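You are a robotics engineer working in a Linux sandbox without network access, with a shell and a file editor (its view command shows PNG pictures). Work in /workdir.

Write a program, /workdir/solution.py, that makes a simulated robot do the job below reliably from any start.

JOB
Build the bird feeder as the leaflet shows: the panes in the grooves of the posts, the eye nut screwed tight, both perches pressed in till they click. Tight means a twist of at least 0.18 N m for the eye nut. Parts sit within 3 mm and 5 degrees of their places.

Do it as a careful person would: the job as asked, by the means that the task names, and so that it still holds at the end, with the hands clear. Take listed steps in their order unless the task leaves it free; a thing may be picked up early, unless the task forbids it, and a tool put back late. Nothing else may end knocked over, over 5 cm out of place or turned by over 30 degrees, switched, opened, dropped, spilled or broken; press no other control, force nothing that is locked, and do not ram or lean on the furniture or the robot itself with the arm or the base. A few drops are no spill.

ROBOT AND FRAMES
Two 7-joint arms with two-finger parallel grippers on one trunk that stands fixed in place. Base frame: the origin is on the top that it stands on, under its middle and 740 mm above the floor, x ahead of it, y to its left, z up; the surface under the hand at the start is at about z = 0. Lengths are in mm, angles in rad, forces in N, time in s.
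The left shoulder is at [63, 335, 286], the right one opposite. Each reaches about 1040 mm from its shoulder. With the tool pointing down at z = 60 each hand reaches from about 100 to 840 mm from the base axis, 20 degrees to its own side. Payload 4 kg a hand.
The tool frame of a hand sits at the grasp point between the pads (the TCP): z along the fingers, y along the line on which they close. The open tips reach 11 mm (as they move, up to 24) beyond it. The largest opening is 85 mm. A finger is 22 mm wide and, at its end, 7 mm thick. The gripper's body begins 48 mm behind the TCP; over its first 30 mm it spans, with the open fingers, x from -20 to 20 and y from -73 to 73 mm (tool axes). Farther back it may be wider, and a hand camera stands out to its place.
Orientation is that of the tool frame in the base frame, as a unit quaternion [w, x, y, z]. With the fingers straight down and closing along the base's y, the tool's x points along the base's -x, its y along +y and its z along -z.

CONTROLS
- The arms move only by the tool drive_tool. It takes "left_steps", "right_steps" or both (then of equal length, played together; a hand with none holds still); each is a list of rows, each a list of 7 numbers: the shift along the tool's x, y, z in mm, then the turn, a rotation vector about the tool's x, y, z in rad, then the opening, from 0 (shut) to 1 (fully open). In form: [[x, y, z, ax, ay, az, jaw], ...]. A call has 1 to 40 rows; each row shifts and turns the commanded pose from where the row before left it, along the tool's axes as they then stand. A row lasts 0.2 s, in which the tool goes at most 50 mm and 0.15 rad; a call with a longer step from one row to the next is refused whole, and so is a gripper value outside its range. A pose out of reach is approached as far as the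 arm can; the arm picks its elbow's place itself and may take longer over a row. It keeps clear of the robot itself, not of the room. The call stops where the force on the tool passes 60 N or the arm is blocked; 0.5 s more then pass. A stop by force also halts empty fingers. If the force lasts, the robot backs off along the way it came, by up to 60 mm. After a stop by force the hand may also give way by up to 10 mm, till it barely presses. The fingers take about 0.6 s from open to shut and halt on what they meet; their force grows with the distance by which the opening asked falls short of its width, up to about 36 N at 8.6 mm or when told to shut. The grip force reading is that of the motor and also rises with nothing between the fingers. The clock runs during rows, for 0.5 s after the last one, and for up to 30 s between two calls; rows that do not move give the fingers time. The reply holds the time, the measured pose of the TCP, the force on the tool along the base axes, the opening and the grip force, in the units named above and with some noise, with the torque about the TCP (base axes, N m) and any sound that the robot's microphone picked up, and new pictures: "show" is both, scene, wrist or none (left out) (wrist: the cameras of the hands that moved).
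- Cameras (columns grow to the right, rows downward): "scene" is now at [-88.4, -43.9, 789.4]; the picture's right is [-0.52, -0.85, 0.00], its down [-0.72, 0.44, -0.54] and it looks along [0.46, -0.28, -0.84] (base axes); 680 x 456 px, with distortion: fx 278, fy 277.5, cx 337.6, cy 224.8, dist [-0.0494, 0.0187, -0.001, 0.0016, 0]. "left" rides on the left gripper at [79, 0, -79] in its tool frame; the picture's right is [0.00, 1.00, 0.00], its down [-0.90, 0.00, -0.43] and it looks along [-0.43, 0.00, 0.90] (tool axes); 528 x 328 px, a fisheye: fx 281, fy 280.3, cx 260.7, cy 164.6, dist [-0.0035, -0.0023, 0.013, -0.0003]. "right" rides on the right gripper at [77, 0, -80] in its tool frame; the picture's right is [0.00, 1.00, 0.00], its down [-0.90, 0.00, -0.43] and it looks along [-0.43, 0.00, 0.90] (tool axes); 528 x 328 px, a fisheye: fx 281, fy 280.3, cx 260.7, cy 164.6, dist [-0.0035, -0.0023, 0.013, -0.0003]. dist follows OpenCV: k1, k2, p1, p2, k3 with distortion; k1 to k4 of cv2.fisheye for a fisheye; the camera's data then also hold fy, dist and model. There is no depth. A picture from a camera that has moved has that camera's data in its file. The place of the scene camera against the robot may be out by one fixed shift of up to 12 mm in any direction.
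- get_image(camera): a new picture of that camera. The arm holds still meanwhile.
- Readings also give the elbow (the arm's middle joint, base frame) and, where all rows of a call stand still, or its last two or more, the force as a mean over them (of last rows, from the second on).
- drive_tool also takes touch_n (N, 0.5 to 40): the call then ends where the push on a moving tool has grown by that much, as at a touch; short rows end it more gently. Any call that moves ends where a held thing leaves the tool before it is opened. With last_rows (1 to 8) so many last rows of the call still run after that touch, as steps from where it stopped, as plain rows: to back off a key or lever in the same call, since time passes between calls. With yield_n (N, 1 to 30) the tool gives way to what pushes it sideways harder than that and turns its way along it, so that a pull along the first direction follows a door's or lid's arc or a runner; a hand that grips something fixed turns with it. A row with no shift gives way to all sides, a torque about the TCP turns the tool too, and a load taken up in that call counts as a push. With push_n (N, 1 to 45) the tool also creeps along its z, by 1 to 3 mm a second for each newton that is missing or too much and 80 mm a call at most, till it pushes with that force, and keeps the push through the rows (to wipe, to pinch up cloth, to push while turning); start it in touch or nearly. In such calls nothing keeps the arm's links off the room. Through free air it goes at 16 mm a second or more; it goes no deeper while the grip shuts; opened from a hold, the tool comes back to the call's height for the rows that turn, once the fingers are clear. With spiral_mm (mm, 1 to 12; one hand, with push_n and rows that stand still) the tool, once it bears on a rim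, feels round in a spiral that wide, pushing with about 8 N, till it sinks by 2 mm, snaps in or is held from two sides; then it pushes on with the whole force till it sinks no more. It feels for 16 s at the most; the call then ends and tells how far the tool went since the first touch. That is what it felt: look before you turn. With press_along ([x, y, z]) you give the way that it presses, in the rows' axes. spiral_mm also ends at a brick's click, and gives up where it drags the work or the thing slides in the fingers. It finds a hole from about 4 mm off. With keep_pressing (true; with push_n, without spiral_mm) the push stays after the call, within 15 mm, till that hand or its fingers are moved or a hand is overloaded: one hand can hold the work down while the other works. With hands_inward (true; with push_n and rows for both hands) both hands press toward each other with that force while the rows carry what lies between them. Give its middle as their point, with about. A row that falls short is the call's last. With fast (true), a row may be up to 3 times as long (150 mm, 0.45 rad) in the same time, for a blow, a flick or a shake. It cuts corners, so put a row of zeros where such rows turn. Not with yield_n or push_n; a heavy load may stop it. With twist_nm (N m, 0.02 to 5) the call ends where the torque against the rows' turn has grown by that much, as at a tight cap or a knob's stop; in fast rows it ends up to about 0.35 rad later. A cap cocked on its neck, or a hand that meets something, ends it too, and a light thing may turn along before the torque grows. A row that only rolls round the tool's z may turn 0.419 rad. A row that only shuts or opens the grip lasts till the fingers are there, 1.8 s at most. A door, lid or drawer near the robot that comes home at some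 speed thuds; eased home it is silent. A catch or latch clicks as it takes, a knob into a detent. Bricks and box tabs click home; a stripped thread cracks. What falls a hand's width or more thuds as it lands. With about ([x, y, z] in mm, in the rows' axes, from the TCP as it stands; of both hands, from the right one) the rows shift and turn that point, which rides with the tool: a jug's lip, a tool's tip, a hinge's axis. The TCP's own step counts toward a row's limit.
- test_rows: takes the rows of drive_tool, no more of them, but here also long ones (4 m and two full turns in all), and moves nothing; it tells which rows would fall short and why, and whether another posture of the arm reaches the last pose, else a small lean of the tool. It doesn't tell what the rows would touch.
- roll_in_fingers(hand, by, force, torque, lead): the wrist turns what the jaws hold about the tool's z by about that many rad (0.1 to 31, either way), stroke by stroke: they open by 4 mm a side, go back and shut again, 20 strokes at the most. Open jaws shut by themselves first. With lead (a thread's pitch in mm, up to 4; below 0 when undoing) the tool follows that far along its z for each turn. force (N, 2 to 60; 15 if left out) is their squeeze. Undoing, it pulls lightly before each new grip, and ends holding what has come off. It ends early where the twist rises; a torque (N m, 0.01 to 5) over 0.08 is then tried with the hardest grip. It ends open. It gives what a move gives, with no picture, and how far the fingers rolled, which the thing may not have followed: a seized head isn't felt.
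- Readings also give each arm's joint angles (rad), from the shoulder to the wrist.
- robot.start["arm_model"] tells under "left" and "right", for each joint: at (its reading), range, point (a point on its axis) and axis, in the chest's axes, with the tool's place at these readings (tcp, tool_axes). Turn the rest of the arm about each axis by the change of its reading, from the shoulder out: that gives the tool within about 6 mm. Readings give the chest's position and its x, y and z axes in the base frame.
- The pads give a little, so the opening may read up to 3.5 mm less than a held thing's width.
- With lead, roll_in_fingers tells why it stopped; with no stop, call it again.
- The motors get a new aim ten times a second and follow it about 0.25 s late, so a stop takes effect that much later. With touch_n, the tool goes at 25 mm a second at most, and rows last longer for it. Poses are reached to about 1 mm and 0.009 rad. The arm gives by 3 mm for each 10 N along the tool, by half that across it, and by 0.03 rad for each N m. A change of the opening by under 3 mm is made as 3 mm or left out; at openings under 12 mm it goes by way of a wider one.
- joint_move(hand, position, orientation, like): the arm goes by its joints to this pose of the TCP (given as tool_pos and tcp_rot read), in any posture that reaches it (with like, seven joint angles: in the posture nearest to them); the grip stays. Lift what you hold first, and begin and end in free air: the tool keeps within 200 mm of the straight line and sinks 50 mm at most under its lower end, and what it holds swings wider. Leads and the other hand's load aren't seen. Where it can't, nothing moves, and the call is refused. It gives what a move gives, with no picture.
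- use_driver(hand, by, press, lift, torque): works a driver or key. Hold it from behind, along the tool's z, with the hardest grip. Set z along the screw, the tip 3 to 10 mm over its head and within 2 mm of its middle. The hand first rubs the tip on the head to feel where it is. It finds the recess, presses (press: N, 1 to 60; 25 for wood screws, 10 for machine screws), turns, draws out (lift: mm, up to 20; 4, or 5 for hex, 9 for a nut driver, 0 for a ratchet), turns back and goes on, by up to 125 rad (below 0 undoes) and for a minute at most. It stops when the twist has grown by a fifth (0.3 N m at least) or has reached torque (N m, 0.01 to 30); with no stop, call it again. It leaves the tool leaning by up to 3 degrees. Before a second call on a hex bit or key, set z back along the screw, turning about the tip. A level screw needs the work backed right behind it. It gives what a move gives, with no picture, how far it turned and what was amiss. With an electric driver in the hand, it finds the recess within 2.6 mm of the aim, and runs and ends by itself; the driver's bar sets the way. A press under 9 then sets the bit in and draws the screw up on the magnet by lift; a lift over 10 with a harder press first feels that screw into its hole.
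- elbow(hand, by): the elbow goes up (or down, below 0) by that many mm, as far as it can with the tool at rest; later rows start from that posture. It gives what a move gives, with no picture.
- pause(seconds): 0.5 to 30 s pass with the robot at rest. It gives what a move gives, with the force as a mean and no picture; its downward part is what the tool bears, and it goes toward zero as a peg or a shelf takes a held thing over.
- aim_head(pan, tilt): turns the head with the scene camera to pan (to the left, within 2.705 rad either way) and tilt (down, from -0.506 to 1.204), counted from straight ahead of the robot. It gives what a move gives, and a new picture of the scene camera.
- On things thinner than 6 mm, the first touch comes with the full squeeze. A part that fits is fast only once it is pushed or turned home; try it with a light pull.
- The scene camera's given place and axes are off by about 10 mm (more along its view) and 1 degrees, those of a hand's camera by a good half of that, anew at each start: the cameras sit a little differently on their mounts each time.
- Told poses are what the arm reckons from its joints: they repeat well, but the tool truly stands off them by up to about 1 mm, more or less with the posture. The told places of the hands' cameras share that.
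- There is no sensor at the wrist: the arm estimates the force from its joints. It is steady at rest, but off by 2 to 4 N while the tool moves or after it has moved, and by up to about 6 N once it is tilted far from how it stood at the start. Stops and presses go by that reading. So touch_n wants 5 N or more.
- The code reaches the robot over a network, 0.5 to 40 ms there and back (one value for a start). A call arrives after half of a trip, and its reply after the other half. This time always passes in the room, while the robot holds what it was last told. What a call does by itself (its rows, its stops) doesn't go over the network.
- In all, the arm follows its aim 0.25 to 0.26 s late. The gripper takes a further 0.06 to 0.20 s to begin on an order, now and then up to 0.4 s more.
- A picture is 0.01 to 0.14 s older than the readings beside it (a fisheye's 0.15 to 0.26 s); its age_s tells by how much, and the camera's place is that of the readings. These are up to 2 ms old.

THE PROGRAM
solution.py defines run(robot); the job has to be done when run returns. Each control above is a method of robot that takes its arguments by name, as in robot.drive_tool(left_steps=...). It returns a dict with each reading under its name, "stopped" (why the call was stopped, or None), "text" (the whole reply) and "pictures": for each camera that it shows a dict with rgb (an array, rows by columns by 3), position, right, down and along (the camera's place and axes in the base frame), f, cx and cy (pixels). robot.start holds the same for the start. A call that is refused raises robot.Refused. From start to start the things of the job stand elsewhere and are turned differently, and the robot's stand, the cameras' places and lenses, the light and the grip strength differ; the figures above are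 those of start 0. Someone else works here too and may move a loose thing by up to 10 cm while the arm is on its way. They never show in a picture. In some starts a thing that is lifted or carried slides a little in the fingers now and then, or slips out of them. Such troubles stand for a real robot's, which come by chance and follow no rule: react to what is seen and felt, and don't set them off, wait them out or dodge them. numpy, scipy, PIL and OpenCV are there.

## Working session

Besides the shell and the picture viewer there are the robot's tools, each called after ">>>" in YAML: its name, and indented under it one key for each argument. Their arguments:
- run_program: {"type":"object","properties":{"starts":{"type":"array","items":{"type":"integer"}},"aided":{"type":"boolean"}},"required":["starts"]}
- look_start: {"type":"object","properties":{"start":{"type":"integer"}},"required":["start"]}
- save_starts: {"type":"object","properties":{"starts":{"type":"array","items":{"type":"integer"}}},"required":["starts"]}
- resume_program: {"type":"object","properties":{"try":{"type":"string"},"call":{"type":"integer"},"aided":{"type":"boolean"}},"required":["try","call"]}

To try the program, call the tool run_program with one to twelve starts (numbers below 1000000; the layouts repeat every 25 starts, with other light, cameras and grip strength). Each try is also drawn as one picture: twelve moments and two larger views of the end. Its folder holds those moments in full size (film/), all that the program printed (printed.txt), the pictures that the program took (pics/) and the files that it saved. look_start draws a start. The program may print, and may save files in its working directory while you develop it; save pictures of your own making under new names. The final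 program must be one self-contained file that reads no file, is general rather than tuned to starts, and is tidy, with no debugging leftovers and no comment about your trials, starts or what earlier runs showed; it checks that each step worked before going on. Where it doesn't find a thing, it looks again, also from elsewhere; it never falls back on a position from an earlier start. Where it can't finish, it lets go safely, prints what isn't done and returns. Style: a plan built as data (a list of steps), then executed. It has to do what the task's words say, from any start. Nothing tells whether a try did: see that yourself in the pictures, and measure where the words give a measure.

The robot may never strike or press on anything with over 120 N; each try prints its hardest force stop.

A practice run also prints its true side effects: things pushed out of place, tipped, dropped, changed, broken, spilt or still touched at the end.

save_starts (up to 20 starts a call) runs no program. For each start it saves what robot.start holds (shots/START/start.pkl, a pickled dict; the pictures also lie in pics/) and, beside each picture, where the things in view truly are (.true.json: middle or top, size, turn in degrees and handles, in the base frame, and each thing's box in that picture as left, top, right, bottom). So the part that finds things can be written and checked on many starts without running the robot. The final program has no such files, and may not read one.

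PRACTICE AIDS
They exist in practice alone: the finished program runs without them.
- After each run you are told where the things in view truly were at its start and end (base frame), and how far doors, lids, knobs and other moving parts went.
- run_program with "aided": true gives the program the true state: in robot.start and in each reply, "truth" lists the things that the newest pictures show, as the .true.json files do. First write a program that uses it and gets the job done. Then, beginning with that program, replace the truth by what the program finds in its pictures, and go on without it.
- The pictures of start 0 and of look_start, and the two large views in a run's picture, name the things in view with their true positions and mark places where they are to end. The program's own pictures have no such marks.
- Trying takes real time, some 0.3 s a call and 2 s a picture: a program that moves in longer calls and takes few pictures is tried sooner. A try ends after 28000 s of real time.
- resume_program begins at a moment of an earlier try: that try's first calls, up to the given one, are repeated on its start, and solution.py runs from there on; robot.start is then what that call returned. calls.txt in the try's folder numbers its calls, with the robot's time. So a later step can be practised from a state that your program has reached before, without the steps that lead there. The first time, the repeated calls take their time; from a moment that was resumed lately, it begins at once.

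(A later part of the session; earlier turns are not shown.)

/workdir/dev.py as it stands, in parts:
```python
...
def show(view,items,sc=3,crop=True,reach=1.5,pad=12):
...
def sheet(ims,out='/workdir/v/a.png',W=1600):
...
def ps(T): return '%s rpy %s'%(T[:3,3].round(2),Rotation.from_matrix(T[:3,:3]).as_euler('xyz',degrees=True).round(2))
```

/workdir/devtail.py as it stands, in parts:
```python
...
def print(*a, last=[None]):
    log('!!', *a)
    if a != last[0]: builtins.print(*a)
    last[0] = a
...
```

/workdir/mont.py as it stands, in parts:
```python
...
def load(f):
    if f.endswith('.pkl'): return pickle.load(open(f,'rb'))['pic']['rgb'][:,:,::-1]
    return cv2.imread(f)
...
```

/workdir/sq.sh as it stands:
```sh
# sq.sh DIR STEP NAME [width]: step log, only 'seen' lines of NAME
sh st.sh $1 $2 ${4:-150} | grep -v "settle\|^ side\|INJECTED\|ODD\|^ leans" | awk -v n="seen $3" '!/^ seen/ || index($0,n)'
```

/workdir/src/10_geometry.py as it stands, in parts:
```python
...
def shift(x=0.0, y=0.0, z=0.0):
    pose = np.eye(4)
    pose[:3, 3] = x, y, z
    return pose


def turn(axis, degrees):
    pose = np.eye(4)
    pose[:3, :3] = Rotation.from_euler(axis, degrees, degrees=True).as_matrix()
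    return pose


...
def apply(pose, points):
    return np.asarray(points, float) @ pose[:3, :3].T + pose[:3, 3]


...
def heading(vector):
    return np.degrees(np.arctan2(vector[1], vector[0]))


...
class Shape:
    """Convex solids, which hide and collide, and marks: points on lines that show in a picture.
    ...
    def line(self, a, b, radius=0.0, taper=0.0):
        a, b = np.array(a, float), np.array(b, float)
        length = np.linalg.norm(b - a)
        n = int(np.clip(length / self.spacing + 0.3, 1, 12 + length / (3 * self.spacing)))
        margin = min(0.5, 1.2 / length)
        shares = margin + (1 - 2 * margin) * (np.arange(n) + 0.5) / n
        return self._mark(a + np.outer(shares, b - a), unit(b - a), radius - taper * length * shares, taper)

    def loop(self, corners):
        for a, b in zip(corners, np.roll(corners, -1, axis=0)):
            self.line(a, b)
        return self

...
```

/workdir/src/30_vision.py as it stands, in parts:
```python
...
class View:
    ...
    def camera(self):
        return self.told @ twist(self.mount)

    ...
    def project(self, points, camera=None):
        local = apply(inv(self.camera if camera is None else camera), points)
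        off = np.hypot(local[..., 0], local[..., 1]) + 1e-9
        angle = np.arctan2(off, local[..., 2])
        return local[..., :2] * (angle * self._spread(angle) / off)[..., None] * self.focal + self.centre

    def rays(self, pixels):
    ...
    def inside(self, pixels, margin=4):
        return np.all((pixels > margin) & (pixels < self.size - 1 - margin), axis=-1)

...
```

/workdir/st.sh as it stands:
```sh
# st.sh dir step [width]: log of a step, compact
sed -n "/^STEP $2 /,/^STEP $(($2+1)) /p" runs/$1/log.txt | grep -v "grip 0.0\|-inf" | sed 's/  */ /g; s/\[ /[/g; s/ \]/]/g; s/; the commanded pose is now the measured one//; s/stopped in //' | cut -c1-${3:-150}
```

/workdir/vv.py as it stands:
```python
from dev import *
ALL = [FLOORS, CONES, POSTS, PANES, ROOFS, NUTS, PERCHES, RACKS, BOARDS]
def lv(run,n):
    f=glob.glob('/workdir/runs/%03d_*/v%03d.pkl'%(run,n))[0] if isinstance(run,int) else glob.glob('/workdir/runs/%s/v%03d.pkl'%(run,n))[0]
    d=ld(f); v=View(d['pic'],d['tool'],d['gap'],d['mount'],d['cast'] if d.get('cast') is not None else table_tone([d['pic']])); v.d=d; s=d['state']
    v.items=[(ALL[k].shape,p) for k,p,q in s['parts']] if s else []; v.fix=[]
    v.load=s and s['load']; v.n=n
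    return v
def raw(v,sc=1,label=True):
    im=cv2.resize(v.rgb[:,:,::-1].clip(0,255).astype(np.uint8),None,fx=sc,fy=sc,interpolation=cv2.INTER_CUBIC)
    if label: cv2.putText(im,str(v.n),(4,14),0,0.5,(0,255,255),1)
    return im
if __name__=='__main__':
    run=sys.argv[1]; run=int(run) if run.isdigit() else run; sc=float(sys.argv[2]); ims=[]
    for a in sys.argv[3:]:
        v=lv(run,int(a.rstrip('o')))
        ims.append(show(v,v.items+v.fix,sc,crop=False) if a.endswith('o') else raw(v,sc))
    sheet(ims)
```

```bash
cd /workdir; sh st.sh 048_start172 5 200 | grep -v "settle" | head -40; echo; sh sq.sh 048_start162 17 perch 170 | head -40
```

```text
STEP 5 set the seed cone over the rod after call 37 t 99.9 cpu 20
 grip 3.0 right 4.95 0 [629.51 -1.76 55.91] [-180. 44.9 165.] [518.11 -185.07 65.99] [-180. 44.9 144.5] 0
 seen seed cone v[17] 0.81 moved [-0.21 -0.06 0.11] [-0.1 0.3 0.] -> [637.41 -3.94 8.02] [-0.1 0.4 -15.]
 gripped 16.7 [0.36 0.07 0.29]
INJECT seed cone 5 24 [609.72 -49.95 90.27] [-0. 0.8 -20.2]
!! set the seed cone over the rod: INJECTED
 seen eye nut v[18, 19, 20] 0.81 moved [0.11 0.2 -0.47] [-0.6 -0.3 -2.9] -> [502.61 -16.03 8.65] [-0.8 -0.4 85.8]
 seen seed cone v[18, 19, 20] 0.00 moved [-30.42 -161.3 -72.63] [0.1 -0.8 -0.] -> [524.67 -190.59 18.12] [0.1 -0. -5.5]
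 seen seed cone v[18, 19, 20] 0.84 moved [12.97 -37.7 -63.16] [-30.8 -115.3 1.8] -> [608.11 -89.55 26.96] [120.8 20.8 -111.6]
 seen seed cone v[21, 22, 23] 0.76 moved [-0.13 0.3 0.] [0.8 1.1 -0.] -> [608.33 -89.4 26.77] [-150.9 -58.3 113.8]
 grip 3.0 left -2.18 9 [572.69 -71.81 28.9] [162.9 46.7 140.4] [619.86 -14.25 42.] [-179.8 -69.9 29.8] 0
 seen seed cone v[24] 0.83 moved [0.18 0.23 -0.04] [0.2 -0.1 -0.] -> [608.37 -89.21 26.99] [156.5 -59.7 173.9]
 gripped 17.3 [-0.16 -0.13 -0.01]
 [72 t187] row 27 (left hand): the arm was blocked (forearm on something outside)
!! set the seed cone over the rod: the left hand met something on its way
 [73 t194] row 26 (left hand): the arm was blocked (forearm on something outside) | ODD left [1.6, 1.5, 1.9, 1.3, -0.8, 1.0, -0.9] [616.3, -20.6, 283.6]
!! set the seed cone over the rod: the left hand met something on its way
 [74 t195] row 5 (left hand): the arm was blocked (forearm on something outside) | ODD left [1.6, 1.6, 1.9, 1.4, -0.8, 1.0, -0.9] [621.5, -14.2, 267.9]
!! set the seed cone over the rod: the left hand met something on its way
!! GAVE UP at 5 set the seed cone over the rod
 [75 t196] ODD left [1.6, 1.6, 1.9, 1.4, -0.8, 1.0, -0.9] [621.7, -13.6, 271.7]
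 [76 t198] row 5 (left hand): the arm was blocked (forearm on something outside)
 [77 t199] row 7 (left hand): the arm was blocked (forearm on something outside)
 [78 t200] heard: thud

STEP 17 lay perch 1 in its notches after call 621 t 1773.2 cpu 494
 grip 3.0 left 3.71 0 [603.74 127.72 38.18] [179.9 -0.5 -89.4] [427.78 -256.49 42.66] [-149.9 -0.1 -76.3] 0.0
 seen perch v[177] 0.92 moved [-0.09 -0.06 0.03] [-0. -0.2 0.] -> [603.76 127.47 20.41] [0.1 0.3 90.7]
 gripped 9.6 [-0.64 -0. -0.59]
 [632 t1797] heard: thud, thud
INJECT perch 28 51 [460.79 -196.9 254.97] [-25.4 -1.2 101.7]
 seen perch v[178, 179, 180] 0.24 moved [-56.68 131.1 -188.98] [-0. 1. 0.8] -> [434.72 -255.47 26.93] [0.1 -0.1 -78.]
 seen perch v[178, 179, 180] 0.39 moved [-54.72 110.85 -166.92] [0.1 32.6 2.5] -> [443.09 -252.32 55.58] [-51.4 -29.2 -91.1]
 seen perch v[181, 182, 183] 0.36 moved [-58.83 129.4 -189.33] [-0. -0. 2.4] -> [436.8 -257.23 27.3] [0.1 0.2 -76.1]
 seen perch v[181, 182, 183] 0.42 moved [-23.88 92.39 -156.17] [-0. 61.4 30.8] -> [448.73 -220.04 73.82] [23.7 -67.5 -75.2]
 seen perch v[184, 185, 186] 0.30 moved [14.49 27.08 -30.31] [0.1 -25.8 -28.9] -> [444.01 -252.4 45.66] [-138.8 30.3 87.]
 seen perch: none
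 seen perch v[187, 188, 189] 0.38 moved [268.18 130.57 -212.77] [-0. 6.3 -9.] -> [379.3 65.18 12.25] [0.4 -0.6 -89.1]
 seen perch: none
 seen perch v[190, 191, 192] 0.45 moved [-306.68 236.57 -151.74] [-0. 6.3 -8.4] -> [376.36 -522.53 10.28] [17.8 -0.9 -88.6]
 seen perch v[193, 194, 195] 0.52 moved [21.62 2.02 -6.62] [-0. 0.3 -1.] -> [376.87 -501.01 3.07] [12.6 0.8 90.3]
!! lay perch 1 in its notches: the perch is not to be seen
 seen perch v[196, 197, 198] 0.48 moved [-57.1 126.85 -190.85] [-0. 0.3 2.2] -> [439.35 -254.94 27.06] [0. -0.1 -76.4]
 seen perch v[199, 200, 201] 0.22 moved [1.62 2.89 0.] [-0. -0.2 0.4] -> [436.43 -253.98 25.82] [-25.4 0.1 104.]
 seen perch v[196, 197, 198] 0.49 moved [48.1 6.39 56.7] [-0.2 -57.6 7.6] -> [398.77 -215.2 75.47] [-149.8 45.4 -35.2]
 seen perch v[202, 203, 204] 0.15 moved [-89.07 9.85 0.68] [0.1 65.6 -24.5] -> [441.81 -254.95 7.65] [177.2 2.8 87.2]
 seen perch v[205, 206, 207] 0.33 moved [-58.1 130.24 -189.5] [-0. -0.4 2.4] -> [435.98 -256.65 26.8] [0.1 0.5 -75.9]
 seen perch v[205, 206, 207] 0.42 moved [-258.1 230.12 -156.75] [0. 6.3 -9.] -> [374.32 -473.32 9.5] [-24.9 0.7 90.8]
 seen perch v[208, 209, 210] 0.45 moved [-15.49 0.15 -1.25] [-0. -0.6 -0.1] -> [374.95 -488.81 8.51] [-1.7 0.1 91.]
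 elbow 35.42 4.42 [396.9 24.2 213.] [-180. 16.5 -165.5] [396.2 24.4 212.92] [-180. 16.5 -165.7]
 seen perch: none
 seen perch v[211, 212] 0.42 moved [284.48 -114.43 -275.44] [-0.3 32.5 24.2] -> [619.26 130.45 61.02] [89.4 -38.5 -69.1]
 seen perch v[213, 214] 0.79 moved [5.35 -14.8 -43.04] [-0.2 -24.8 -34.2] -> [653.52 125.33 31.01] [100.7 0.6 90.4]
 grip 3.0 left 3.59 1 [653.49 125.55 52.81] [-179.9 -0.6 -89.6] [425.98 -257.01 45.97] [-149.9 -0. -76.2] 0.0
 seen perch v[215] 0.79 moved [3.29 0.02 -0.07] [-0. 0.1 0.1] -> [653.48 128.62 30.91] [-0.1 0.7 90.4]
 gripped 0.0 [-0.43 -0.25 0.61]
!! lay perch 1 in its notches: the fingers missed the perch
 seen perch v[216, 217, 218] 0.77 moved [0.02 -0.04 0.95] [-0. 0.5 -0.2] -> [653.73 128.18 19.86] [0.3 0.1 -89.4]
 seen perch v[216, 217, 218] 0.78 moved [2.8 -0.7 1.22] [0. -0.1 -0.1] -> [654.15 131.44 32.1] [-0.1 0.5 90.4]
 grip 3.0 left 3.66 1 [654.12 131.65 53.9] [179.9 0.5 90.4] [425.98 -257.01 45.97] [-149.9 -0. -76.2] 0.0
 seen perch v[219] 0.84 moved [-3.08 -0.27 -0.15] [0. 0.2 0.3] -> [653.86 134.52 31.92] [0.1 -0.3 -89.4]
 gripped 0.0 [0.75 0.58 0.32]
!! lay perch 1 in its notches: the fingers missed the perch
 seen perch v[220, 221, 222] 0.81 moved [0.07 0.07 0.18] [-0. -0.3 -0.] -> [653.8 128.12 20.04] [0.3 -0.2 -89.4]
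 seen perch v[220, 221, 222] 0.81 moved [0.11 0.39 0.79] [0. -0.2 -0.] -> [654.25 134.41 32.71] [0.1 -0.6 -89.4]
```

```bash
cd /workdir; cat src/35_search.py; OMP_NUM_THREADS=1 python vv.py 048_start162 1.5 178 179 180 119
```

```text
# ---------------------------------------------------------------- searching for a thing

CHANCE = np.random.default_rng(1)
BEARINGS, UNSEEN = 8, 0.3
LEVELS = (0.0, BOARD_TOP, BOARD_TOP, DECK)
CLIMB = ((9, 5, 150), (7, 5, 100), (5, 3, 80), (4, 3, 60), (3, 3, 40), (2.5, 1, 36), (2, 1, 30), (1.2, 1, 30))


def on_table(points):
    return np.all((points > (335, -780, -1)) & (points < (TABLE_EDGE, 380, 260)), axis=-1)


class Chart:
    """Half-size maps of what a picture holds beside the known things: a shape's colour, and edges by bearing."""

    def __init__(self, view, shape, others):
        self.view, self.shape = view, shape
        grid = np.stack(np.meshgrid(*(np.arange(0, size - 1, 2.0) for size in view.size)), axis=-1)
        maps = view.compare(grid.reshape(-1, 2), shape, others)
        self.depth, face, self.colour = (np.float32(each).reshape(grid.shape[:2]) for each in maps)
        known = (cv2.morphologyEx(face, cv2.MORPH_GRADIENT, np.ones((3, 3))) > 0) | (face == ROOM)
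        dx, dy = (cv2.Sobel(view.smooth, -1, *order, scale=1 / 8) for order in ((1, 0), (0, 1)))
        slopes = [np.linalg.norm(dy * np.cos(a) - dx * np.sin(a), axis=2) for a in np.arange(BEARINGS) * np.pi / BEARINGS]
        edges = [clearness(slopes[k] - 1.5 * slopes[k - BEARINGS // 2]) for k in range(BEARINGS)]
        edges = [cv2.resize(edge, known.shape[::-1], interpolation=cv2.INTER_AREA) * ~known for edge in edges]
        self.edges = {width: np.array([np.maximum(cv2.GaussianBlur(cv2.dilate(edge, np.ones((width, width))), (0, 0), 0.4 * width),
                                                  UNSEEN * known) for edge in edges]) for width in (5, 3, 1)}

    def cells(self, points):
        """The pixels of some points, their rows and columns in the maps, and whether the picture shows them."""
        pixels = self.view.project(points)
        columns, rows = np.moveaxis((pixels / 2).round().clip(0, self.view.size // 2 - 1).astype(int), -1, 0)
        far = np.linalg.norm(points - self.view.camera[:3, 3], axis=-1)
        return pixels, rows, columns, self.view.inside(pixels) & (far < self.depth[rows, columns] + 4)

    def colour_at(self, points):
        _, rows, columns, shown = self.cells(points)
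        return np.where(shown, self.colour[rows, columns], UNSEEN)

    def colour_merit(self, turns, places):
        return self.colour_at(some(self.shape.core, 10) @ turns.transpose(0, 2, 1) + places[:, None]).mean(1)

    def edge_merit(self, turns, places, width):
        marks = some(self.shape.marks, 24 if width > 1 else 60)
        points, tangents = (marks[:, k:k + 3] @ turns.transpose(0, 2, 1) for k in (0, 3))
        points += places[:, None]
        points += marks[:, 6:7] * unit(np.cross(tangents, self.view.camera[:3, 3] - points))
        pixels, rows, columns, shown = self.cells(points)
        run = self.view.project(points + tangents) - pixels
        bearings = (np.arctan2(run[..., 1], run[..., 0]) * BEARINGS / np.pi).round().astype(int) % BEARINGS
        return np.where(shown, self.edges[width][bearings, rows, columns], 0.6 * UNSEEN).mean(1)


def scattered(kind, seeds, count, tumbled):
    """Random poses that each cover one of the seeds: at rest on a level, or also slanting and higher up."""
    shape = kind.shape
    slant = CHANCE.normal(size=(count, 3)) * (1, 1, 0) * CHANCE.choice((0, 0.15, 0.5, 1.3), (count, 1)) * tumbled
    turns = Rotation.from_euler("z", CHANCE.uniform(0, 2 * np.pi, (count, 1))) * Rotation.from_rotvec(slant)
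    turns = turns.as_matrix() @ CHANCE.choice(kind.lies if tumbled else [np.eye(4)], count)[:, :3, :3]
    places = CHANCE.choice(seeds, count) - np.einsum("nij,nj->ni", turns, CHANCE.choice(shape.core, count))
    resting = -(turns[:, 2] @ shape.skin[ConvexHull(shape.skin).vertices].T).min(1)
    resting += CHANCE.choice(LEVELS, count) * bool(kind.grips)
    places[:, 2] = np.where(CHANCE.random(count) < 0.25 * tumbled, np.maximum(places[:, 2], resting), resting)
    return turns, places


def climb(charts, kind, turns, places, tumbled):
    """Shakes each pose about, less and less, and keeps what suits the pictures better."""
    middle, size = (kind.shape.low + kind.shape.high) / 2, np.linalg.norm(kind.shape.high - kind.shape.low)
    freedom = np.array([1, 1, bool(kind.grips), tumbled, tumbled, 1]) / np.repeat([1, 0.4 * size], 3)
    for stride, width, keep in CLIMB:
        steps = CHANCE.normal(size=(len(turns), 30, 6)) * freedom * stride * np.linspace(0, 1.5, 30)[:, None]
        middles = (places + turns @ middle)[:, None] + steps[..., :3]
        turns = Rotation.from_rotvec(steps[..., 3:].reshape(-1, 3)).as_matrix() @ turns.repeat(30, axis=0)
        places = middles.reshape(-1, 3) - turns @ middle
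        merits = sum(chart.edge_merit(turns, places, width) + 0.6 * chart.colour_merit(turns, places) for chart in charts)
        best = merits.reshape(-1, 30).argmax(1) + 30 * np.arange(len(steps))
        best = best[np.argsort(-merits[best])[:keep]]
        turns, places = turns[best], places[best]
    return [np.vstack([np.c_[axes, place], (0, 0, 0, 1)]) for axes, place in zip(turns, places)]


def guesses(kind, views, others, middle, radius, tumbled):
    """Rough poses near a place where the pictures may show a thing of this kind, the likeliest first."""
    charts = [Chart(view, kind.shape, others) for view in views]
    seeds = CHANCE.uniform(-1, 1, (250000, 3)) * (radius, radius, 0) + (*middle[:2], 0)
    seeds[:, 2] = CHANCE.exponential(45 if tumbled else 20, len(seeds))
    seeds = seeds[on_table(seeds)]
    colours = np.prod([chart.colour_at(seeds) for chart in charts], axis=0) ** (1 / len(charts))
    odds = (colours - UNSEEN - 0.03).clip(1e-4) ** 2
    turns, places = scattered(kind, CHANCE.choice(seeds, 3000, p=odds / odds.sum()), 220000 if tumbled else 45000, tumbled)
    merits = sum(chart.colour_merit(turns, places) for chart in charts)
    best = np.argsort(-merits)[:len(merits) // 3]
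    turns, places, merits = turns[best], places[best], merits[best]
    merits = 0.6 * merits + sum(chart.edge_merit(turns, places, 5) for chart in charts)
    best = np.argsort(-merits)[:240]
    poses = []
    for pose in climb(charts, kind, turns[best], places[best], tumbled):
        if len(poses) < 5 and all(apart(kind, pose, other) > 5 for other in poses):
            poses.append(pose)
            yield pose


def apart(kind, a, b):
    """How far two poses of a thing are from each other, at its farthest point."""
    points = some(kind.shape.skin, 30)
    return min(np.linalg.norm(apply(a @ spin, points) - apply(b, points), axis=1).max() for spin in kind.turns)


FAINT, SURE, QUITE_SURE = 0.4, 0.55, 0.7


def sureness(shape, pose, share, views, others):
    """How well both edges and colours bear a fitted pose out (0 to 1). Glass has faint edges but a telling colour."""
    colour = colour_share(shape, pose, views, others)
    return min(share * min(colour / 0.36, 1.0) + 0.35 * max(colour - 0.45, 0) * (shape is PANE), 1.0)


def rests(kind, pose, others):
    """Whether a pose is on the table, on a board with its rests, or against something. Slender things need a prop to lean."""
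    heights = apply(pose, kind.shape.skin)[:, 2]
    lies = (heights.mean() if kind.slender and pose[2, 2] < 0.998 else heights.min()) < 20
    propped = lies or any(kind.shape.gap(other, inv(pose) @ where, 4.0) < 4 for other, where in others)
    return propped and heights.min() > -6 or not kind.grips


def clashes(shape, pose, others):
    return any(other.distance(apply(inv(where) @ pose, shape.core), 0.0) < -2.5 for other, where in others)


def recognise(kind, poses, views, slack, others, guessed=False, margin=0.0):
    """Fits a thing near each of some poses, and then as its twins; returns the best pose and how sure it is.

    The slack is across and up (mm), then in tilt (degrees). A pose may not reach into things of the same kind,
    nor a guessed one into any. A twin has to suit the pictures better by the margin.
    """
    shape = kind.shape
    solid = [other for other in others if guessed or other[0] is shape]
    middle, size = (shape.low + shape.high) / 2, np.linalg.norm((shape.high - shape.low)[:2])

    def refined(pose, across, up, tilt):
        spin = np.clip(np.degrees(2 * across / size), 3, 20) if pose[2, 2] > 0.9 else 3
        pivot = shift(*apply(pose, middle))
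        pose, share = fit(shape, pose, views, (across, across, up, tilt, tilt, spin), others, pivot)
        possible = on_table(apply(pose, middle)) and rests(kind, pose, others) and not clashes(shape, pose, solid)
        return pose, sureness(shape, pose, share, views, others) * possible

    def merit(pose):
        return support(shape, pose, views, others, 0.0) + margin * (apart(kind, pose, best) < 8) - 100 * (pose[2, 2] < -0.7)

    best, sure = max((refined(pose, *slack) for pose in poses), key=lambda each: each[1], default=(None, 0.0))
    if not kind.twins or sure < 0.6 * SURE:
        return best, sure
    twins = [UPRIGHT, *kind.twins]
    found = [refined(best @ twin, min(slack[0], 1.5), *slack[1:]) for twin in twins if (best @ twin)[2, 2] > -0.7]
    pose, sure = max([(best, sure)] + found, key=lambda each: merit(each[0]))
    return max((pose @ twin for twin in twins), key=merit), sure
```

View /workdir/v/a.png

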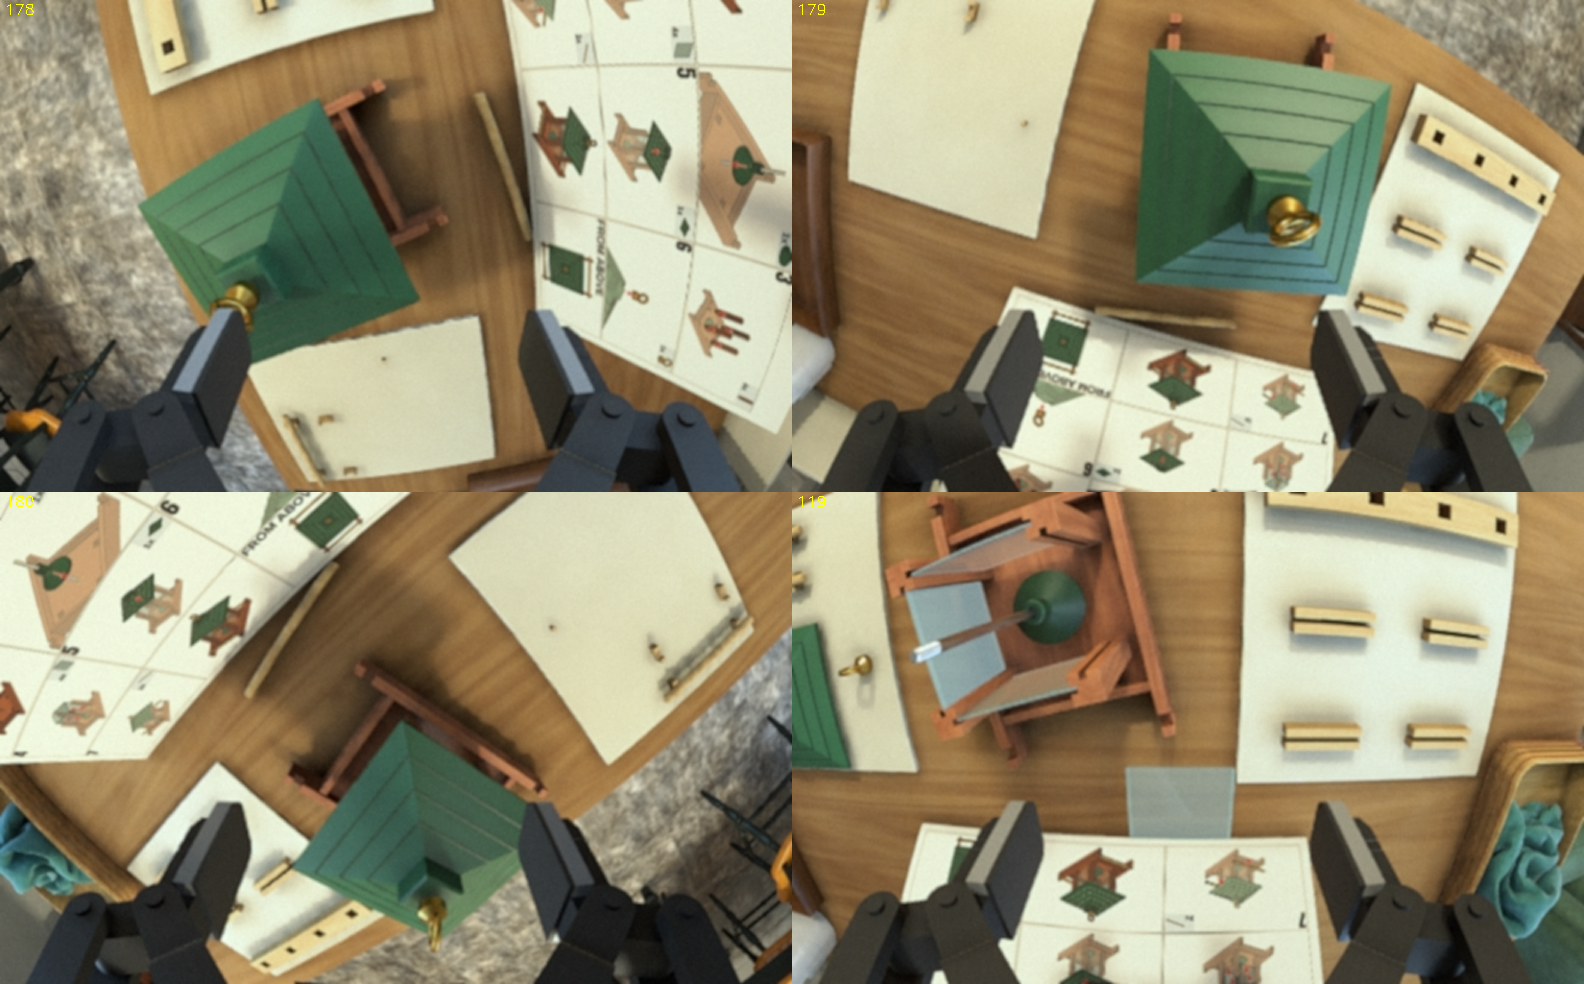

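```bash
cd /workdir; cat src/30_vision.py | sed -n '1,283p' | grep -v '^$' | sed -n '25,235p'
```

```text
        axes = np.array([picture[key] for key in ("right", "down", "along")]).T
        self.told[:3, :3] = Rotation.from_matrix(axes).as_matrix()
        self.focal = np.array([picture["f"], picture["fy"]])
        self.centre = np.array([picture["cx"], picture["cy"]])
        self.lens = np.array(picture["dist"])
        self.size = np.array(self.rgb.shape[1::-1])
        self.tool, self.gap, self.mount = tool, gap, mount
    @property
    def camera(self):
        return self.told @ twist(self.mount)
    def _spread(self, angle):
        k, a = self.lens, angle ** 2
        return 1 + a * (k[0] + a * (k[1] + a * (k[2] + a * k[3])))
    def project(self, points, camera=None):
        local = apply(inv(self.camera if camera is None else camera), points)
        off = np.hypot(local[..., 0], local[..., 1]) + 1e-9
        angle = np.arctan2(off, local[..., 2])
        return local[..., :2] * (angle * self._spread(angle) / off)[..., None] * self.focal + self.centre
    def rays(self, pixels):
        flat = (np.asarray(pixels, float) - self.centre) / self.focal
        seen = np.linalg.norm(flat, axis=-1) + 1e-9
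        angle = seen
        for _ in range(6):
            angle = seen / self._spread(angle)
        local = np.concatenate([flat * (np.sin(angle) / seen)[..., None], np.cos(angle)[..., None]], axis=-1)
        return local @ self.camera[:3, :3].T
    def inside(self, pixels, margin=4):
        return np.all((pixels > margin) & (pixels < self.size - 1 - margin), axis=-1)
    def hidden(self, points, others):
        eye = self.camera[:3, 3]
        out = np.zeros(len(points), bool)
        for shape, pose, grow in [(fingers(self.gap), self.tool, 1.0)] + [(*other, 0.5) for other in others]:
            back = inv(pose)
            out |= shape.hides(apply(back, eye), apply(back, points), grow)
        return out
    def compare(self, pixels, shape, others):
        """For some pixels: how far off the known things are, which of their faces shows, and how much
        rather (0 to 1) the colour is that of the shape than theirs. The room and the leaflet may have any colour."""
        rays, eye = self.rays(pixels), self.camera[:3, 3]
        columns, rows = pixels.round().astype(int).T
        tones = self.tones[rows, columns]
        past_table = eye[0] - eye[2] * rays[:, 0] / rays[:, 2].clip(None, -1e-3) > TABLE_EDGE
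        depth, face, its = np.full(len(rays), 1e4), np.where(past_table, ROOM, TABLE), likeness(tones, shape.colours)
        theirs = likeness(tones, [TABLE_WOOD]) + 1.7 * its * past_table
        for number, (other, pose) in enumerate([(fingers(self.gap), self.tool), *others]):
            far, faces = other.cast(apply(inv(pose), eye), rays @ pose[:3, :3])
            front = far < depth
            depth[front], face[front] = far[front], faces[front] + 10000 * number
            theirs[front] = likeness(tones[front], other.colours) + 2 * its[front] * (other is FURNITURE)
        return depth, face, its / (its + theirs + 3.0)
    def colouring(self, shape, pose, others):
        """How well the colours bear a shape out, at each point of its core that this picture shows."""
        points = apply(pose, some(shape.core, 150))
        pixels = self.project(points)
        points, pixels = points[self.inside(pixels)], pixels[self.inside(pixels)]
        depth, _, colour = self.compare(pixels, shape, others)
        return colour[np.linalg.norm(points - self.camera[:3, 3], axis=1) < depth]
    def outline(self, shape, pose, others=()):
        """The marks of a shape that this picture shows: their places on it, pixels, normals and labels."""
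        eye = apply(inv(pose), self.camera[:3, 3])
        points, tangents, radii, tapers, labels = np.split(shape.marks, [3, 6, 7, 8], axis=1)
        ahead = np.sum((eye - points) * tangents, axis=1, keepdims=True)
        sight = eye - points - ahead * tangents
        lean = (np.abs(radii) - tapers * ahead) / (np.linalg.norm(sight, axis=1, keepdims=True) + 1e-9)
        outward = np.sign(radii) * unit(np.cross(tangents, sight)) * np.sqrt((1 - lean ** 2).clip(0)) + unit(sight) * lean
        points, tangents = points + np.abs(radii) * outward, unit(tangents - tapers * outward)
        pixels = self.project(apply(pose, points))
        run = self.project(apply(pose, points + 0.1 * tangents)) - pixels
        scale = 0.1 * self.focal[0] / np.linalg.norm(points - eye, axis=1)
        keep = self.inside(pixels) & (np.linalg.norm(run, axis=1) > 0.12 * scale) & (np.abs(lean[:, 0]) < 1)
        keep[keep] = ~shape.hides(eye, points[keep], -0.12)
        keep[keep] = ~self.hidden(apply(pose, points[keep]), others)
        return points[keep], pixels[keep], unit(run[keep])[:, ::-1] * (1, -1), labels[keep, 0]
    def slopes(self, pixels, normals, reach):
        """How fast the colour changes along the normals, at half-pixel steps: the steps, slopes and their peaks."""
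        steps = np.arange(-reach - 1.0, reach + 1.01, 0.5)
        line = pixels[:, None] + steps[:, None] * normals[:, None]
        sideways = normals[:, None, ::-1] * (1, -1)
        colours = sum(cv2.remap(self.smooth, (line + side * sideways).astype(np.float32), None, cv2.INTER_CUBIC,
                                borderMode=cv2.BORDER_REPLICATE) for side in (-1, 0, 1)) / 3
        slope = np.linalg.norm(colours[:, 2:] - colours[:, :-2], axis=2)
        return steps[2:-2], slope, (slope[:, 1:-1] >= slope[:, :-2]) & (slope[:, 1:-1] > slope[:, 2:])
    def edges(self, pixels, normals, reach):
        """How far along its normal the likeliest edge lies from each pixel, and how clear it is (0 to 1)."""
        steps, slope, peaks = self.slopes(pixels, normals, reach)
        merit = np.sqrt(slope[:, 1:-1]) * peaks * np.exp(-0.5 * (steps / (0.7 * reach)) ** 2)
        rows, best = np.arange(len(pixels)), merit.argmax(1)
        a, b, c = (slope[rows, best + k] for k in range(3))
        offset = steps[best] + 0.25 * ((c - a) / np.maximum(2 * b - a - c, 1e-6)).clip(-1, 1)
        return offset, clearness(b) * (merit.max(1) > 0)
def clearness(slope):
    return ((slope - 3.0) / 12.0).clip(0, 1)
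FINGERS = {}
def fingers(gap):
    """The part of the hand that its own camera sees."""
    whole = hand(gap)
    if whole not in FINGERS:
        FINGERS[whole] = Shape()
        FINGERS[whole].solids, FINGERS[whole].balls = whole.solids[:9], whole.balls[:9]
    return FINGERS[whole]
def crowding(pixels, normals, labels):
    """For each mark, the distance across to the nearest other line that runs beside it."""
    room = np.full(len(pixels), 9.0)
    i, j = cKDTree(pixels).query_pairs(12.0, output_type="ndarray").T
    beside = (labels[i] != labels[j]) & (np.abs(np.sum(normals[i] * normals[j], axis=1)) > 0.95)
    i, j = i[beside], j[beside]
    across = np.abs(np.sum((pixels[i] - pixels[j]) * normals[i], axis=1))
    apart = (across > 0.15) | (np.linalg.norm(pixels[i] - pixels[j], axis=1) < 2)       # else one only prolongs the other
    np.minimum.at(room, np.r_[i[apart], j[apart]], np.r_[across[apart], across[apart]])
    return room
def weights_of(pixels, normals, labels, crowded=0.3):
    """Marks count for less on a long line, and where another line runs close beside them."""
    apart = ((crowding(pixels, normals, labels) - 1.0) / 2.5).clip(crowded, 1)
    return apart * (1 + np.bincount(labels.astype(int))[labels.astype(int)] / 6.0) ** -0.5
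def match(view, shape, pose, others, reach):
    """Pairs the marks of a shape with edges in a picture: points, edge pixels, normals, weights and hits."""
    points, pixels, normals, labels = view.outline(shape, pose, others)
    if not len(points):
        return points, pixels, normals, np.zeros(0), np.zeros(0)
    offset, clear = view.edges(pixels, normals, reach)
    return (points, pixels + offset[:, None] * normals, normals, clear * weights_of(pixels, normals, labels),
            (np.abs(offset) < 1.0) * (clear > 0.15))
SCATTER = np.random.default_rng(0).standard_normal((1500, 6)) * np.linspace(0, 1.3, 1500)[:, None] ** 0.3
def sweep(shape, pivot, rest, views, slack, others, reach=24):
    """The step about the pivot that lays the most marks on edges, found by trying many at once."""
    rates, profiles = [], []
    for view in views:
        points, pixels, normals, labels = view.outline(shape, pivot @ rest, others)
        if len(points):
            moved = [view.project(apply(pivot @ twist(step) @ rest, points)) for step in np.diag(slack / 50)]
            rates.append(50 * np.sum((np.array(moved) - pixels) * normals, axis=2))
            _, slope, peaks = view.slopes(pixels, normals, reach)
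            profiles.append(np.sqrt(slope[:, 1:-1].clip(4, 60) - 4) / 6 * peaks * weights_of(pixels, normals, labels)[:, None])
    if not rates:
        return np.zeros(6)
    rates, profiles = np.hstack(rates), np.vstack(profiles).astype(np.float32)
    rows = np.arange(len(profiles))
    best = np.zeros((1, 6))
    for spread, blur, keep in ((1.0, 3.0, 6), (0.3, 2.0, 3), (0.1, 1.4, 1)):
        soft = cv2.filter2D(profiles, -1, np.exp(-0.5 * (np.arange(-8, 9) / blur) ** 2)[None]).clip(None, profiles.max())
        soft -= soft.mean(1, keepdims=True)
        soft[:, [0, -1]] = 0
        trials = np.vstack([best, np.resize(best, SCATTER.shape) + spread * SCATTER])
        columns = (2 * (trials @ rates + reach)).round().clip(0, 4 * reach).astype(int)
        merit = soft[rows, columns].sum(1) - 0.15 * np.sum(trials ** 2, axis=1)
        best = trials[np.argsort(-merit)[:keep]]
    return best[0] * slack
def solve(residuals, start, slack, softness):
    """Robust least squares about zero; slack is how far each unknown may be expected from it."""
    x = start.copy()
    for _ in range(3):
        r = residuals(x)
        steps = np.diag(slack.clip(None, 1.0) * 1e-3)
        jacobian = np.array([(residuals(x + step)[0] - r[0]) / step.sum() for step in steps]).T
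        weight = r[1] ** 2 / (1 + (r[0] / softness) ** 2) / 0.4 ** 2
        normal = jacobian.T @ (jacobian * weight[:, None]) + np.diag(slack ** -2.0)
        x = x - np.linalg.solve(normal, jacobian.T @ (weight * r[0]) + x / slack ** 2)
    return x
def spread(slack):
    return np.r_[slack[:3], np.radians(slack[3:])] + 1e-4
def misses(pairs, pose, mount=None):
    """How far the marks of a shape at this pose lie from the edges that they were paired with, and their weights."""
    offs = [np.sum((view.project(apply(pose, points), None if mount is None else view.told @ twist(mount)) - edges)
                   * normals, axis=1) for view, points, edges, normals, _, _ in pairs]
    return np.concatenate(offs), np.concatenate([pair[4] for pair in pairs])
def share_found(pairs):
    found = np.concatenate([pair[5] for pair in pairs])
    return found.sum() / max(len(found), 12)
def fit(shape, pose, views, slack, others=(), pivot=None):
    """Refines a pose on the edges in some pictures; returns it and the share of its marks that were found.
    The slack (mm, then degrees) holds along the axes of the pivot, a pose that is the shape's own if left out.
    """
    pivot = pose if pivot is None else pivot
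    rest, slack = inv(pivot) @ pose, spread(slack)
    step = sweep(shape, pivot, rest, views, slack, others)
    for reach in (2.5, 1.5, 1.5):
        pairs = [(view, *match(view, shape, pivot @ twist(step) @ rest, others, reach)) for view in views]
        step = solve(lambda x: misses(pairs, pivot @ twist(x) @ rest), step, slack, 0.3 * reach)
    return pivot @ twist(step) @ rest, share_found(pairs)
def fit_mount(shape, pose, views, slack, others, seen):
    """As fit, but it also mends the mount that the views share, in place. Each view has seen the shape at some pose."""
    mount = views[0].mount
    seen = [fit(shape, where, [view], (2, 2, 3, 0.5, 0.5, 1), others)[0] for view, where in zip(views, seen)]
    step, slack = np.r_[np.zeros(6), mount], np.r_[spread(slack), 8, 8, 8, 0.012, 0.012, 0.012]
    for reach, softness in ((1.5, 8.0), (3.0, 1.0), (2.0, 0.6), (1.5, 0.45)):
        pairs = [(view, *match(view, shape, where, others, reach)) for view, where in zip(views, seen)]
        step = solve(lambda x: misses(pairs, pose @ twist(x), x[6:]), step, slack, softness)
        mount[:] = step[6:]
        seen = [pose @ twist(step)] * len(views)
    return seen[0], share_found(pairs)
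def colour_share(shape, pose, views, others):
    """About 1 where the colours show the shape, 0.5 where it is of a colour with what is behind it, 0 where not."""
    colours = np.concatenate([view.colouring(shape, pose, others) for view in views])
    return colours.sum() / max(len(colours), 5)
def support(shape, pose, views, others, crowded=0.3):
    """How much more of a shape's outline is seen than is missing."""
    total = 0.0
    for view in views:
        _, pixels, normals, labels = view.outline(shape, pose, others)
        if len(pixels):
            offset, clear = view.edges(pixels, normals, 1.5)
            total += np.sum((np.sqrt(clear) * np.exp(-offset ** 2) - 0.5) * weights_of(pixels, normals, labels, crowded))
    return total
```

```bash
cd /workdir; python - <<'E'
import json,glob
for s in range(25):
    for f in glob.glob(f'shots/{s}/pics/*scene*.true.json'):
        d=json.load(open(f)); d=d if isinstance(d,list) else d.get('things',d)
        o=[ (t.get('middle'),t.get('size'),t.get('turn',t.get('turn_deg'))) for t in d if 'leaflet' in str(t.get('name',t))]
        print(s,o)
E
```

```text
0 []
1 [(None, [420.0, 193.0, 265.0], None)]
2 [(None, [420.0, 193.0, 265.0], None)]
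3 [(None, [420.0, 193.0, 265.0], None)]
4 []
5 []
6 [(None, [420.0, 193.0, 265.0], None)]
7 []
8 []
9 []
10 [(None, [420.0, 193.0, 265.0], None)]
11 []
12 []
13 []
14 []
15 [(None, [420.0, 193.0, 265.0], None)]
16 []
17 []
18 [(None, [420.0, 193.0, 265.0], None)]
19 []
20 [(None, [420.0, 193.0, 265.0], None)]
21 [(None, [420.0, 193.0, 265.0], None)]
22 []
23 []
24 []
```

```bash
cd /workdir; cat > t29.py <<'E'
from vv import *
import json
tr={}
for s in range(25):
    for f in glob.glob(f'shots/{s}/pics/*.true.json'):
        d=json.load(open(f)); d=d if isinstance(d,list) else d.get('things',d)
        for t in d:
            if 'leaflet' in str(t): tr[s]=t
print(tr[1])
EDGE=Shape([CREAM],5.0).line((0,-150,0),(0,0,0)).line((0,0,0),(0,150,0))
for r in sorted(glob.glob('runs/048_*')):
    r=r.split('/')[1]; V=[lv(r,n) for n in range(8)]
    m=lv(r,9).mount
    for v in V: v.mount=m
    fl=lv(r,9).d['state']['all'][0][0]
    out=[]
    for z0 in (0,8):
        P,sh=fit(EDGE,shift(335,fl[1,3],z0),V,(15,0.01,5,0.01,0.01,1.5),[(FLOOR,fl)])
        out.append((P[:3,3].round(1),round(heading(P[:3,0]),1),round(sh,2)))
    t=tr.get(int(r[9:])%25); print(r,*out,t and [t[k] for k in t if k not in('name','box','size')])
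E
OMP_NUM_THREADS=1 python t29.py
```

```text
{'name': 'leaflet', 'centre': [255.0, -225.0, 133.0], 'size': [420.0, 193.0, 265.0], 'yaw': 89.0, 'tilt': 0, 'foot_top_z': [0.0, 265.0], 'box': [-58, -141, 463, 83]}
048_start152 (array([ 340.9, -212.5,    4.3]), np.float64(-0.2), np.float64(1.0)) (array([ 340.9, -212.5,    4.3]), np.float64(-0.3), np.float64(1.0)) [[244.0, -234.0, 133.0], 90.0, 0, [0.0, 265.0]]
048_start159 (array([ 340.9, -225.9,    3.3]), np.float64(-0.5), np.float64(1.0)) (array([ 340.9, -225.9,    3.4]), np.float64(-0.5), np.float64(1.0)) None
048_start161 (array([ 346.9, -219.4,    3.5]), np.float64(-3.3), np.float64(0.98)) (array([ 346.9, -219.4,    3.5]), np.float64(-3.3), np.float64(0.98)) None
048_start162 (array([ 359.5, -228.9,    3.6]), np.float64(1.3), np.float64(1.0)) (array([ 359.5, -228.9,    3.6]), np.float64(1.3), np.float64(1.0)) None
048_start164 (array([ 340.4, -189.8,    3.9]), np.float64(0.3), np.float64(1.0)) (array([ 340.5, -189.8,    4. ]), np.float64(0.3), np.float64(1.0)) None
048_start168 (array([ 344.9, -249.8,    2.8]), np.float64(0.1), np.float64(0.93)) (array([ 344.9, -249.8,    2.9]), np.float64(0.1), np.float64(0.93)) [[250.0, -214.0, 133.0], 90.0, 0, [0.0, 265.0]]
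048_start170 (array([ 336.8, -267.1,    2.3]), np.float64(-1.9), np.float64(0.9)) (array([ 336.9, -267.1,    2.3]), np.float64(-1.9), np.float64(0.9)) [[242.0, -227.0, 133.0], 88.0, 0, [0.0, 265.0]]
048_start171 (array([ 341.8, -241.5,    2.2]), np.float64(-3.6), np.float64(0.95)) (array([ 341.8, -241.5,    2.3]), np.float64(-3.6), np.float64(0.95)) [[244.0, -253.0, 133.0], 86.0, 0, [0.0, 265.0]]
048_start172 (array([ 341.9, -190. ,    4.6]), np.float64(-0.7), np.float64(1.0)) (array([ 341.9, -190. ,    4.7]), np.float64(-0.7), np.float64(1.0)) None
048_start173 (array([ 347.4, -184.9,    3. ]), np.float64(0.2), np.float64(1.0)) (array([ 347.4, -184.9,    3. ]), np.float64(0.2), np.float64(1.0)) None
```

```bash
cd /workdir; OMP_NUM_THREADS=1 python vv.py 048_start162 1 181 183 186 196 198 207
```

```text
(no output)
```

View /workdir/v/a.png

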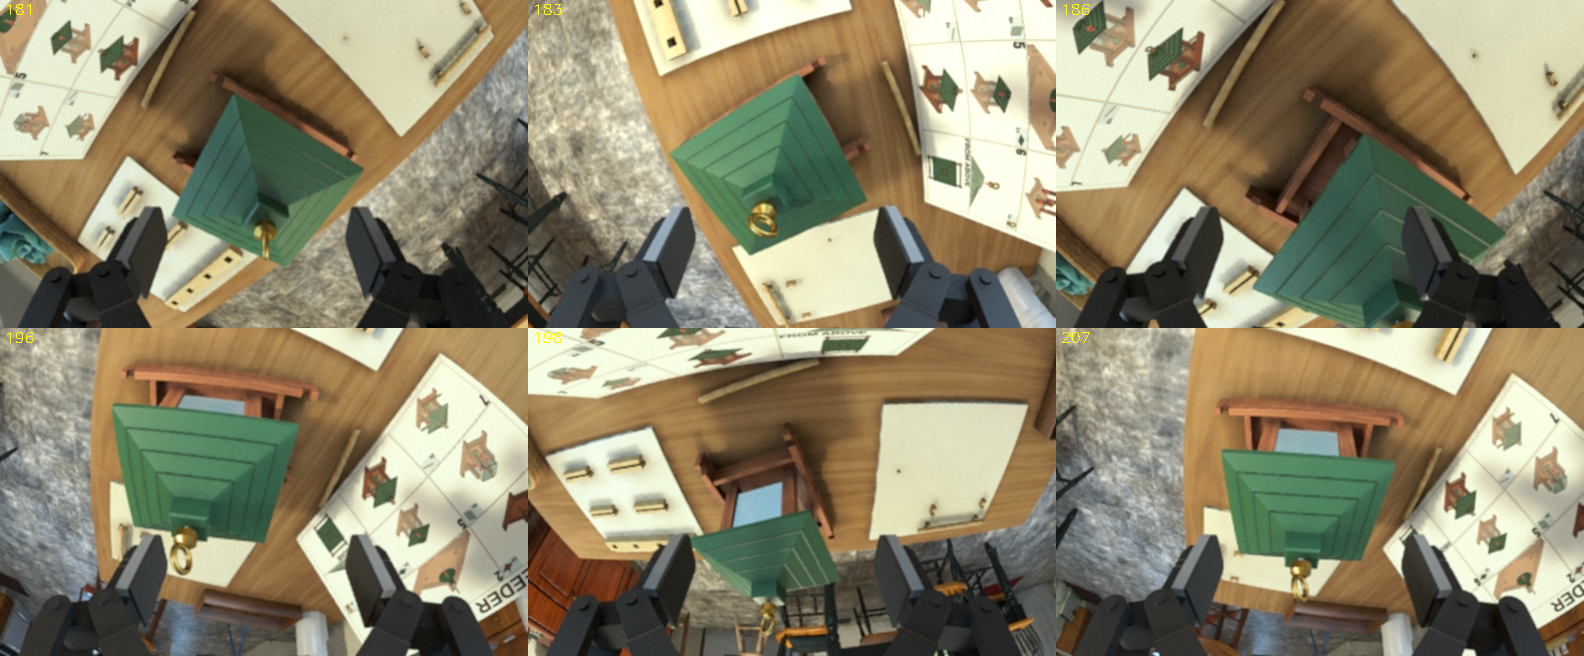

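```bash
cd /workdir; cat > t30.py <<'E'
from vv import *
v=lv('048_start162',180)
for px in [(250,697-492),(335,565-492),(148,760-492),(418,2)]:
    r=v.rays(np.array(px)/1.5); e=v.camera[:3,3]; print(e+r*(5-e[2])/r[2])
print(ps(v.d['state']['all'][0][0]))
v=lv('048_start162',119)
for px in [(1128-792,768-492),(1233-792,768-492),(1130-792,836-492),(925-792,825-492)]:
    r=v.rays(np.array(px)/1.5); e=v.camera[:3,3]; print(e+r*(3-e[2])/r[2])
E
OMP_NUM_THREADS=1 python t30.py; cat runs/048_start162/printed.txt | tail -5 | cut -c1-600
```

```text
[ 356.14 -299.86    5.  ]
[ 321.51 -141.67    5.  ]
[ 314.51 -460.92    5.  ]
[321.87 -37.69   5.  ]
[ 541.44 -228.89    0.44] rpy [-0.08 -0.1  13.68]
[ 391.52 -284.74    3.  ]
[ 391.65 -380.11    3.  ]
[ 314.86 -282.06    3.  ]
[313.38 -41.67   3.  ]
GAVE UP at 17 lay perch 1 in its notches
```

```bash
cd /workdir; cat > t31.py <<'E'
from vv import *
EDGE=Shape([CREAM],5.0).line((0,-170,0),(0,0,0)).line((0,0,0),(0,170,0))
r=sys.argv[1]; N=len(glob.glob(f'runs/{r}/v*.pkl')); out=[]
for n in range(8,N):
    v=lv(r,n); best=None
    for x in range(280,380,4):
      for yaw in (-4,-2,0,2,4):
        P=shift(x,-235,3.5)@turn('z',yaw)
        pts=apply(P,np.c_[np.zeros(20),np.linspace(-170,170,20),np.zeros(20)])
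        a,b=v.project(pts+(-3,0,3)),v.project(pts+(4,0,-3)); k=v.inside(a)&v.inside(b)&((pts-v.camera[:3,3])@v.camera[:3,2]>0)
        if k.sum()<10: continue
        ta,tb=(v.tones[q[k,1].round().astype(int),q[k,0].round().astype(int)] for q in (a,b))
        m=np.mean((ta[:,1]>0.25)&(tb[:,1]<0.15))
        if best is None or m>best[0]: best=(m,x,yaw)
    if best and best[0]>0.65: out.append((n,v.d['state']['step'],best[1],best[2]))
last=None
for o in out:
    if last is None or abs(o[2]-last[2])>5: print(last,'->',o)
    last=o
print(last,len(out))
E
OMP_NUM_THREADS=1 python t31.py 048_start162
```

```text
None -> (8, 2, 360, 0)
(41, 6, 360, 0) -> (43, 6, 368, 2)
(43, 6, 368, 2) -> (46, 6, 356, 2)
(74, 11, 360, 2) -> (87, 13, 336, 0)
(90, 13, 332, 0) -> (97, 13, 320, 0)
(188, 17, 320, 2) -> (190, 17, 312, 0)
(209, 17, 312, -2) 101
```

```bash
cd /workdir; cat > t32.py <<'E'
from vv import *
L=Shape([CREAM],8.0).loop(np.array([(0,-210,3.5),(0,210,3.5),(-184,210,265),(-184,-210,265)]))
ims=[]
for n in (0,1,77,86,87,90):
    v=lv('048_start162',n); v.mount=lv('048_start162',9).mount if v.d['side']=='right' else v.mount
    ims.append(show(v,[(L,shift(359.5,-240,0)@turn('z',1.3))],1,crop=False))
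sheet(ims)
E
OMP_NUM_THREADS=1 python t32.py
```

```text
(no output)
```

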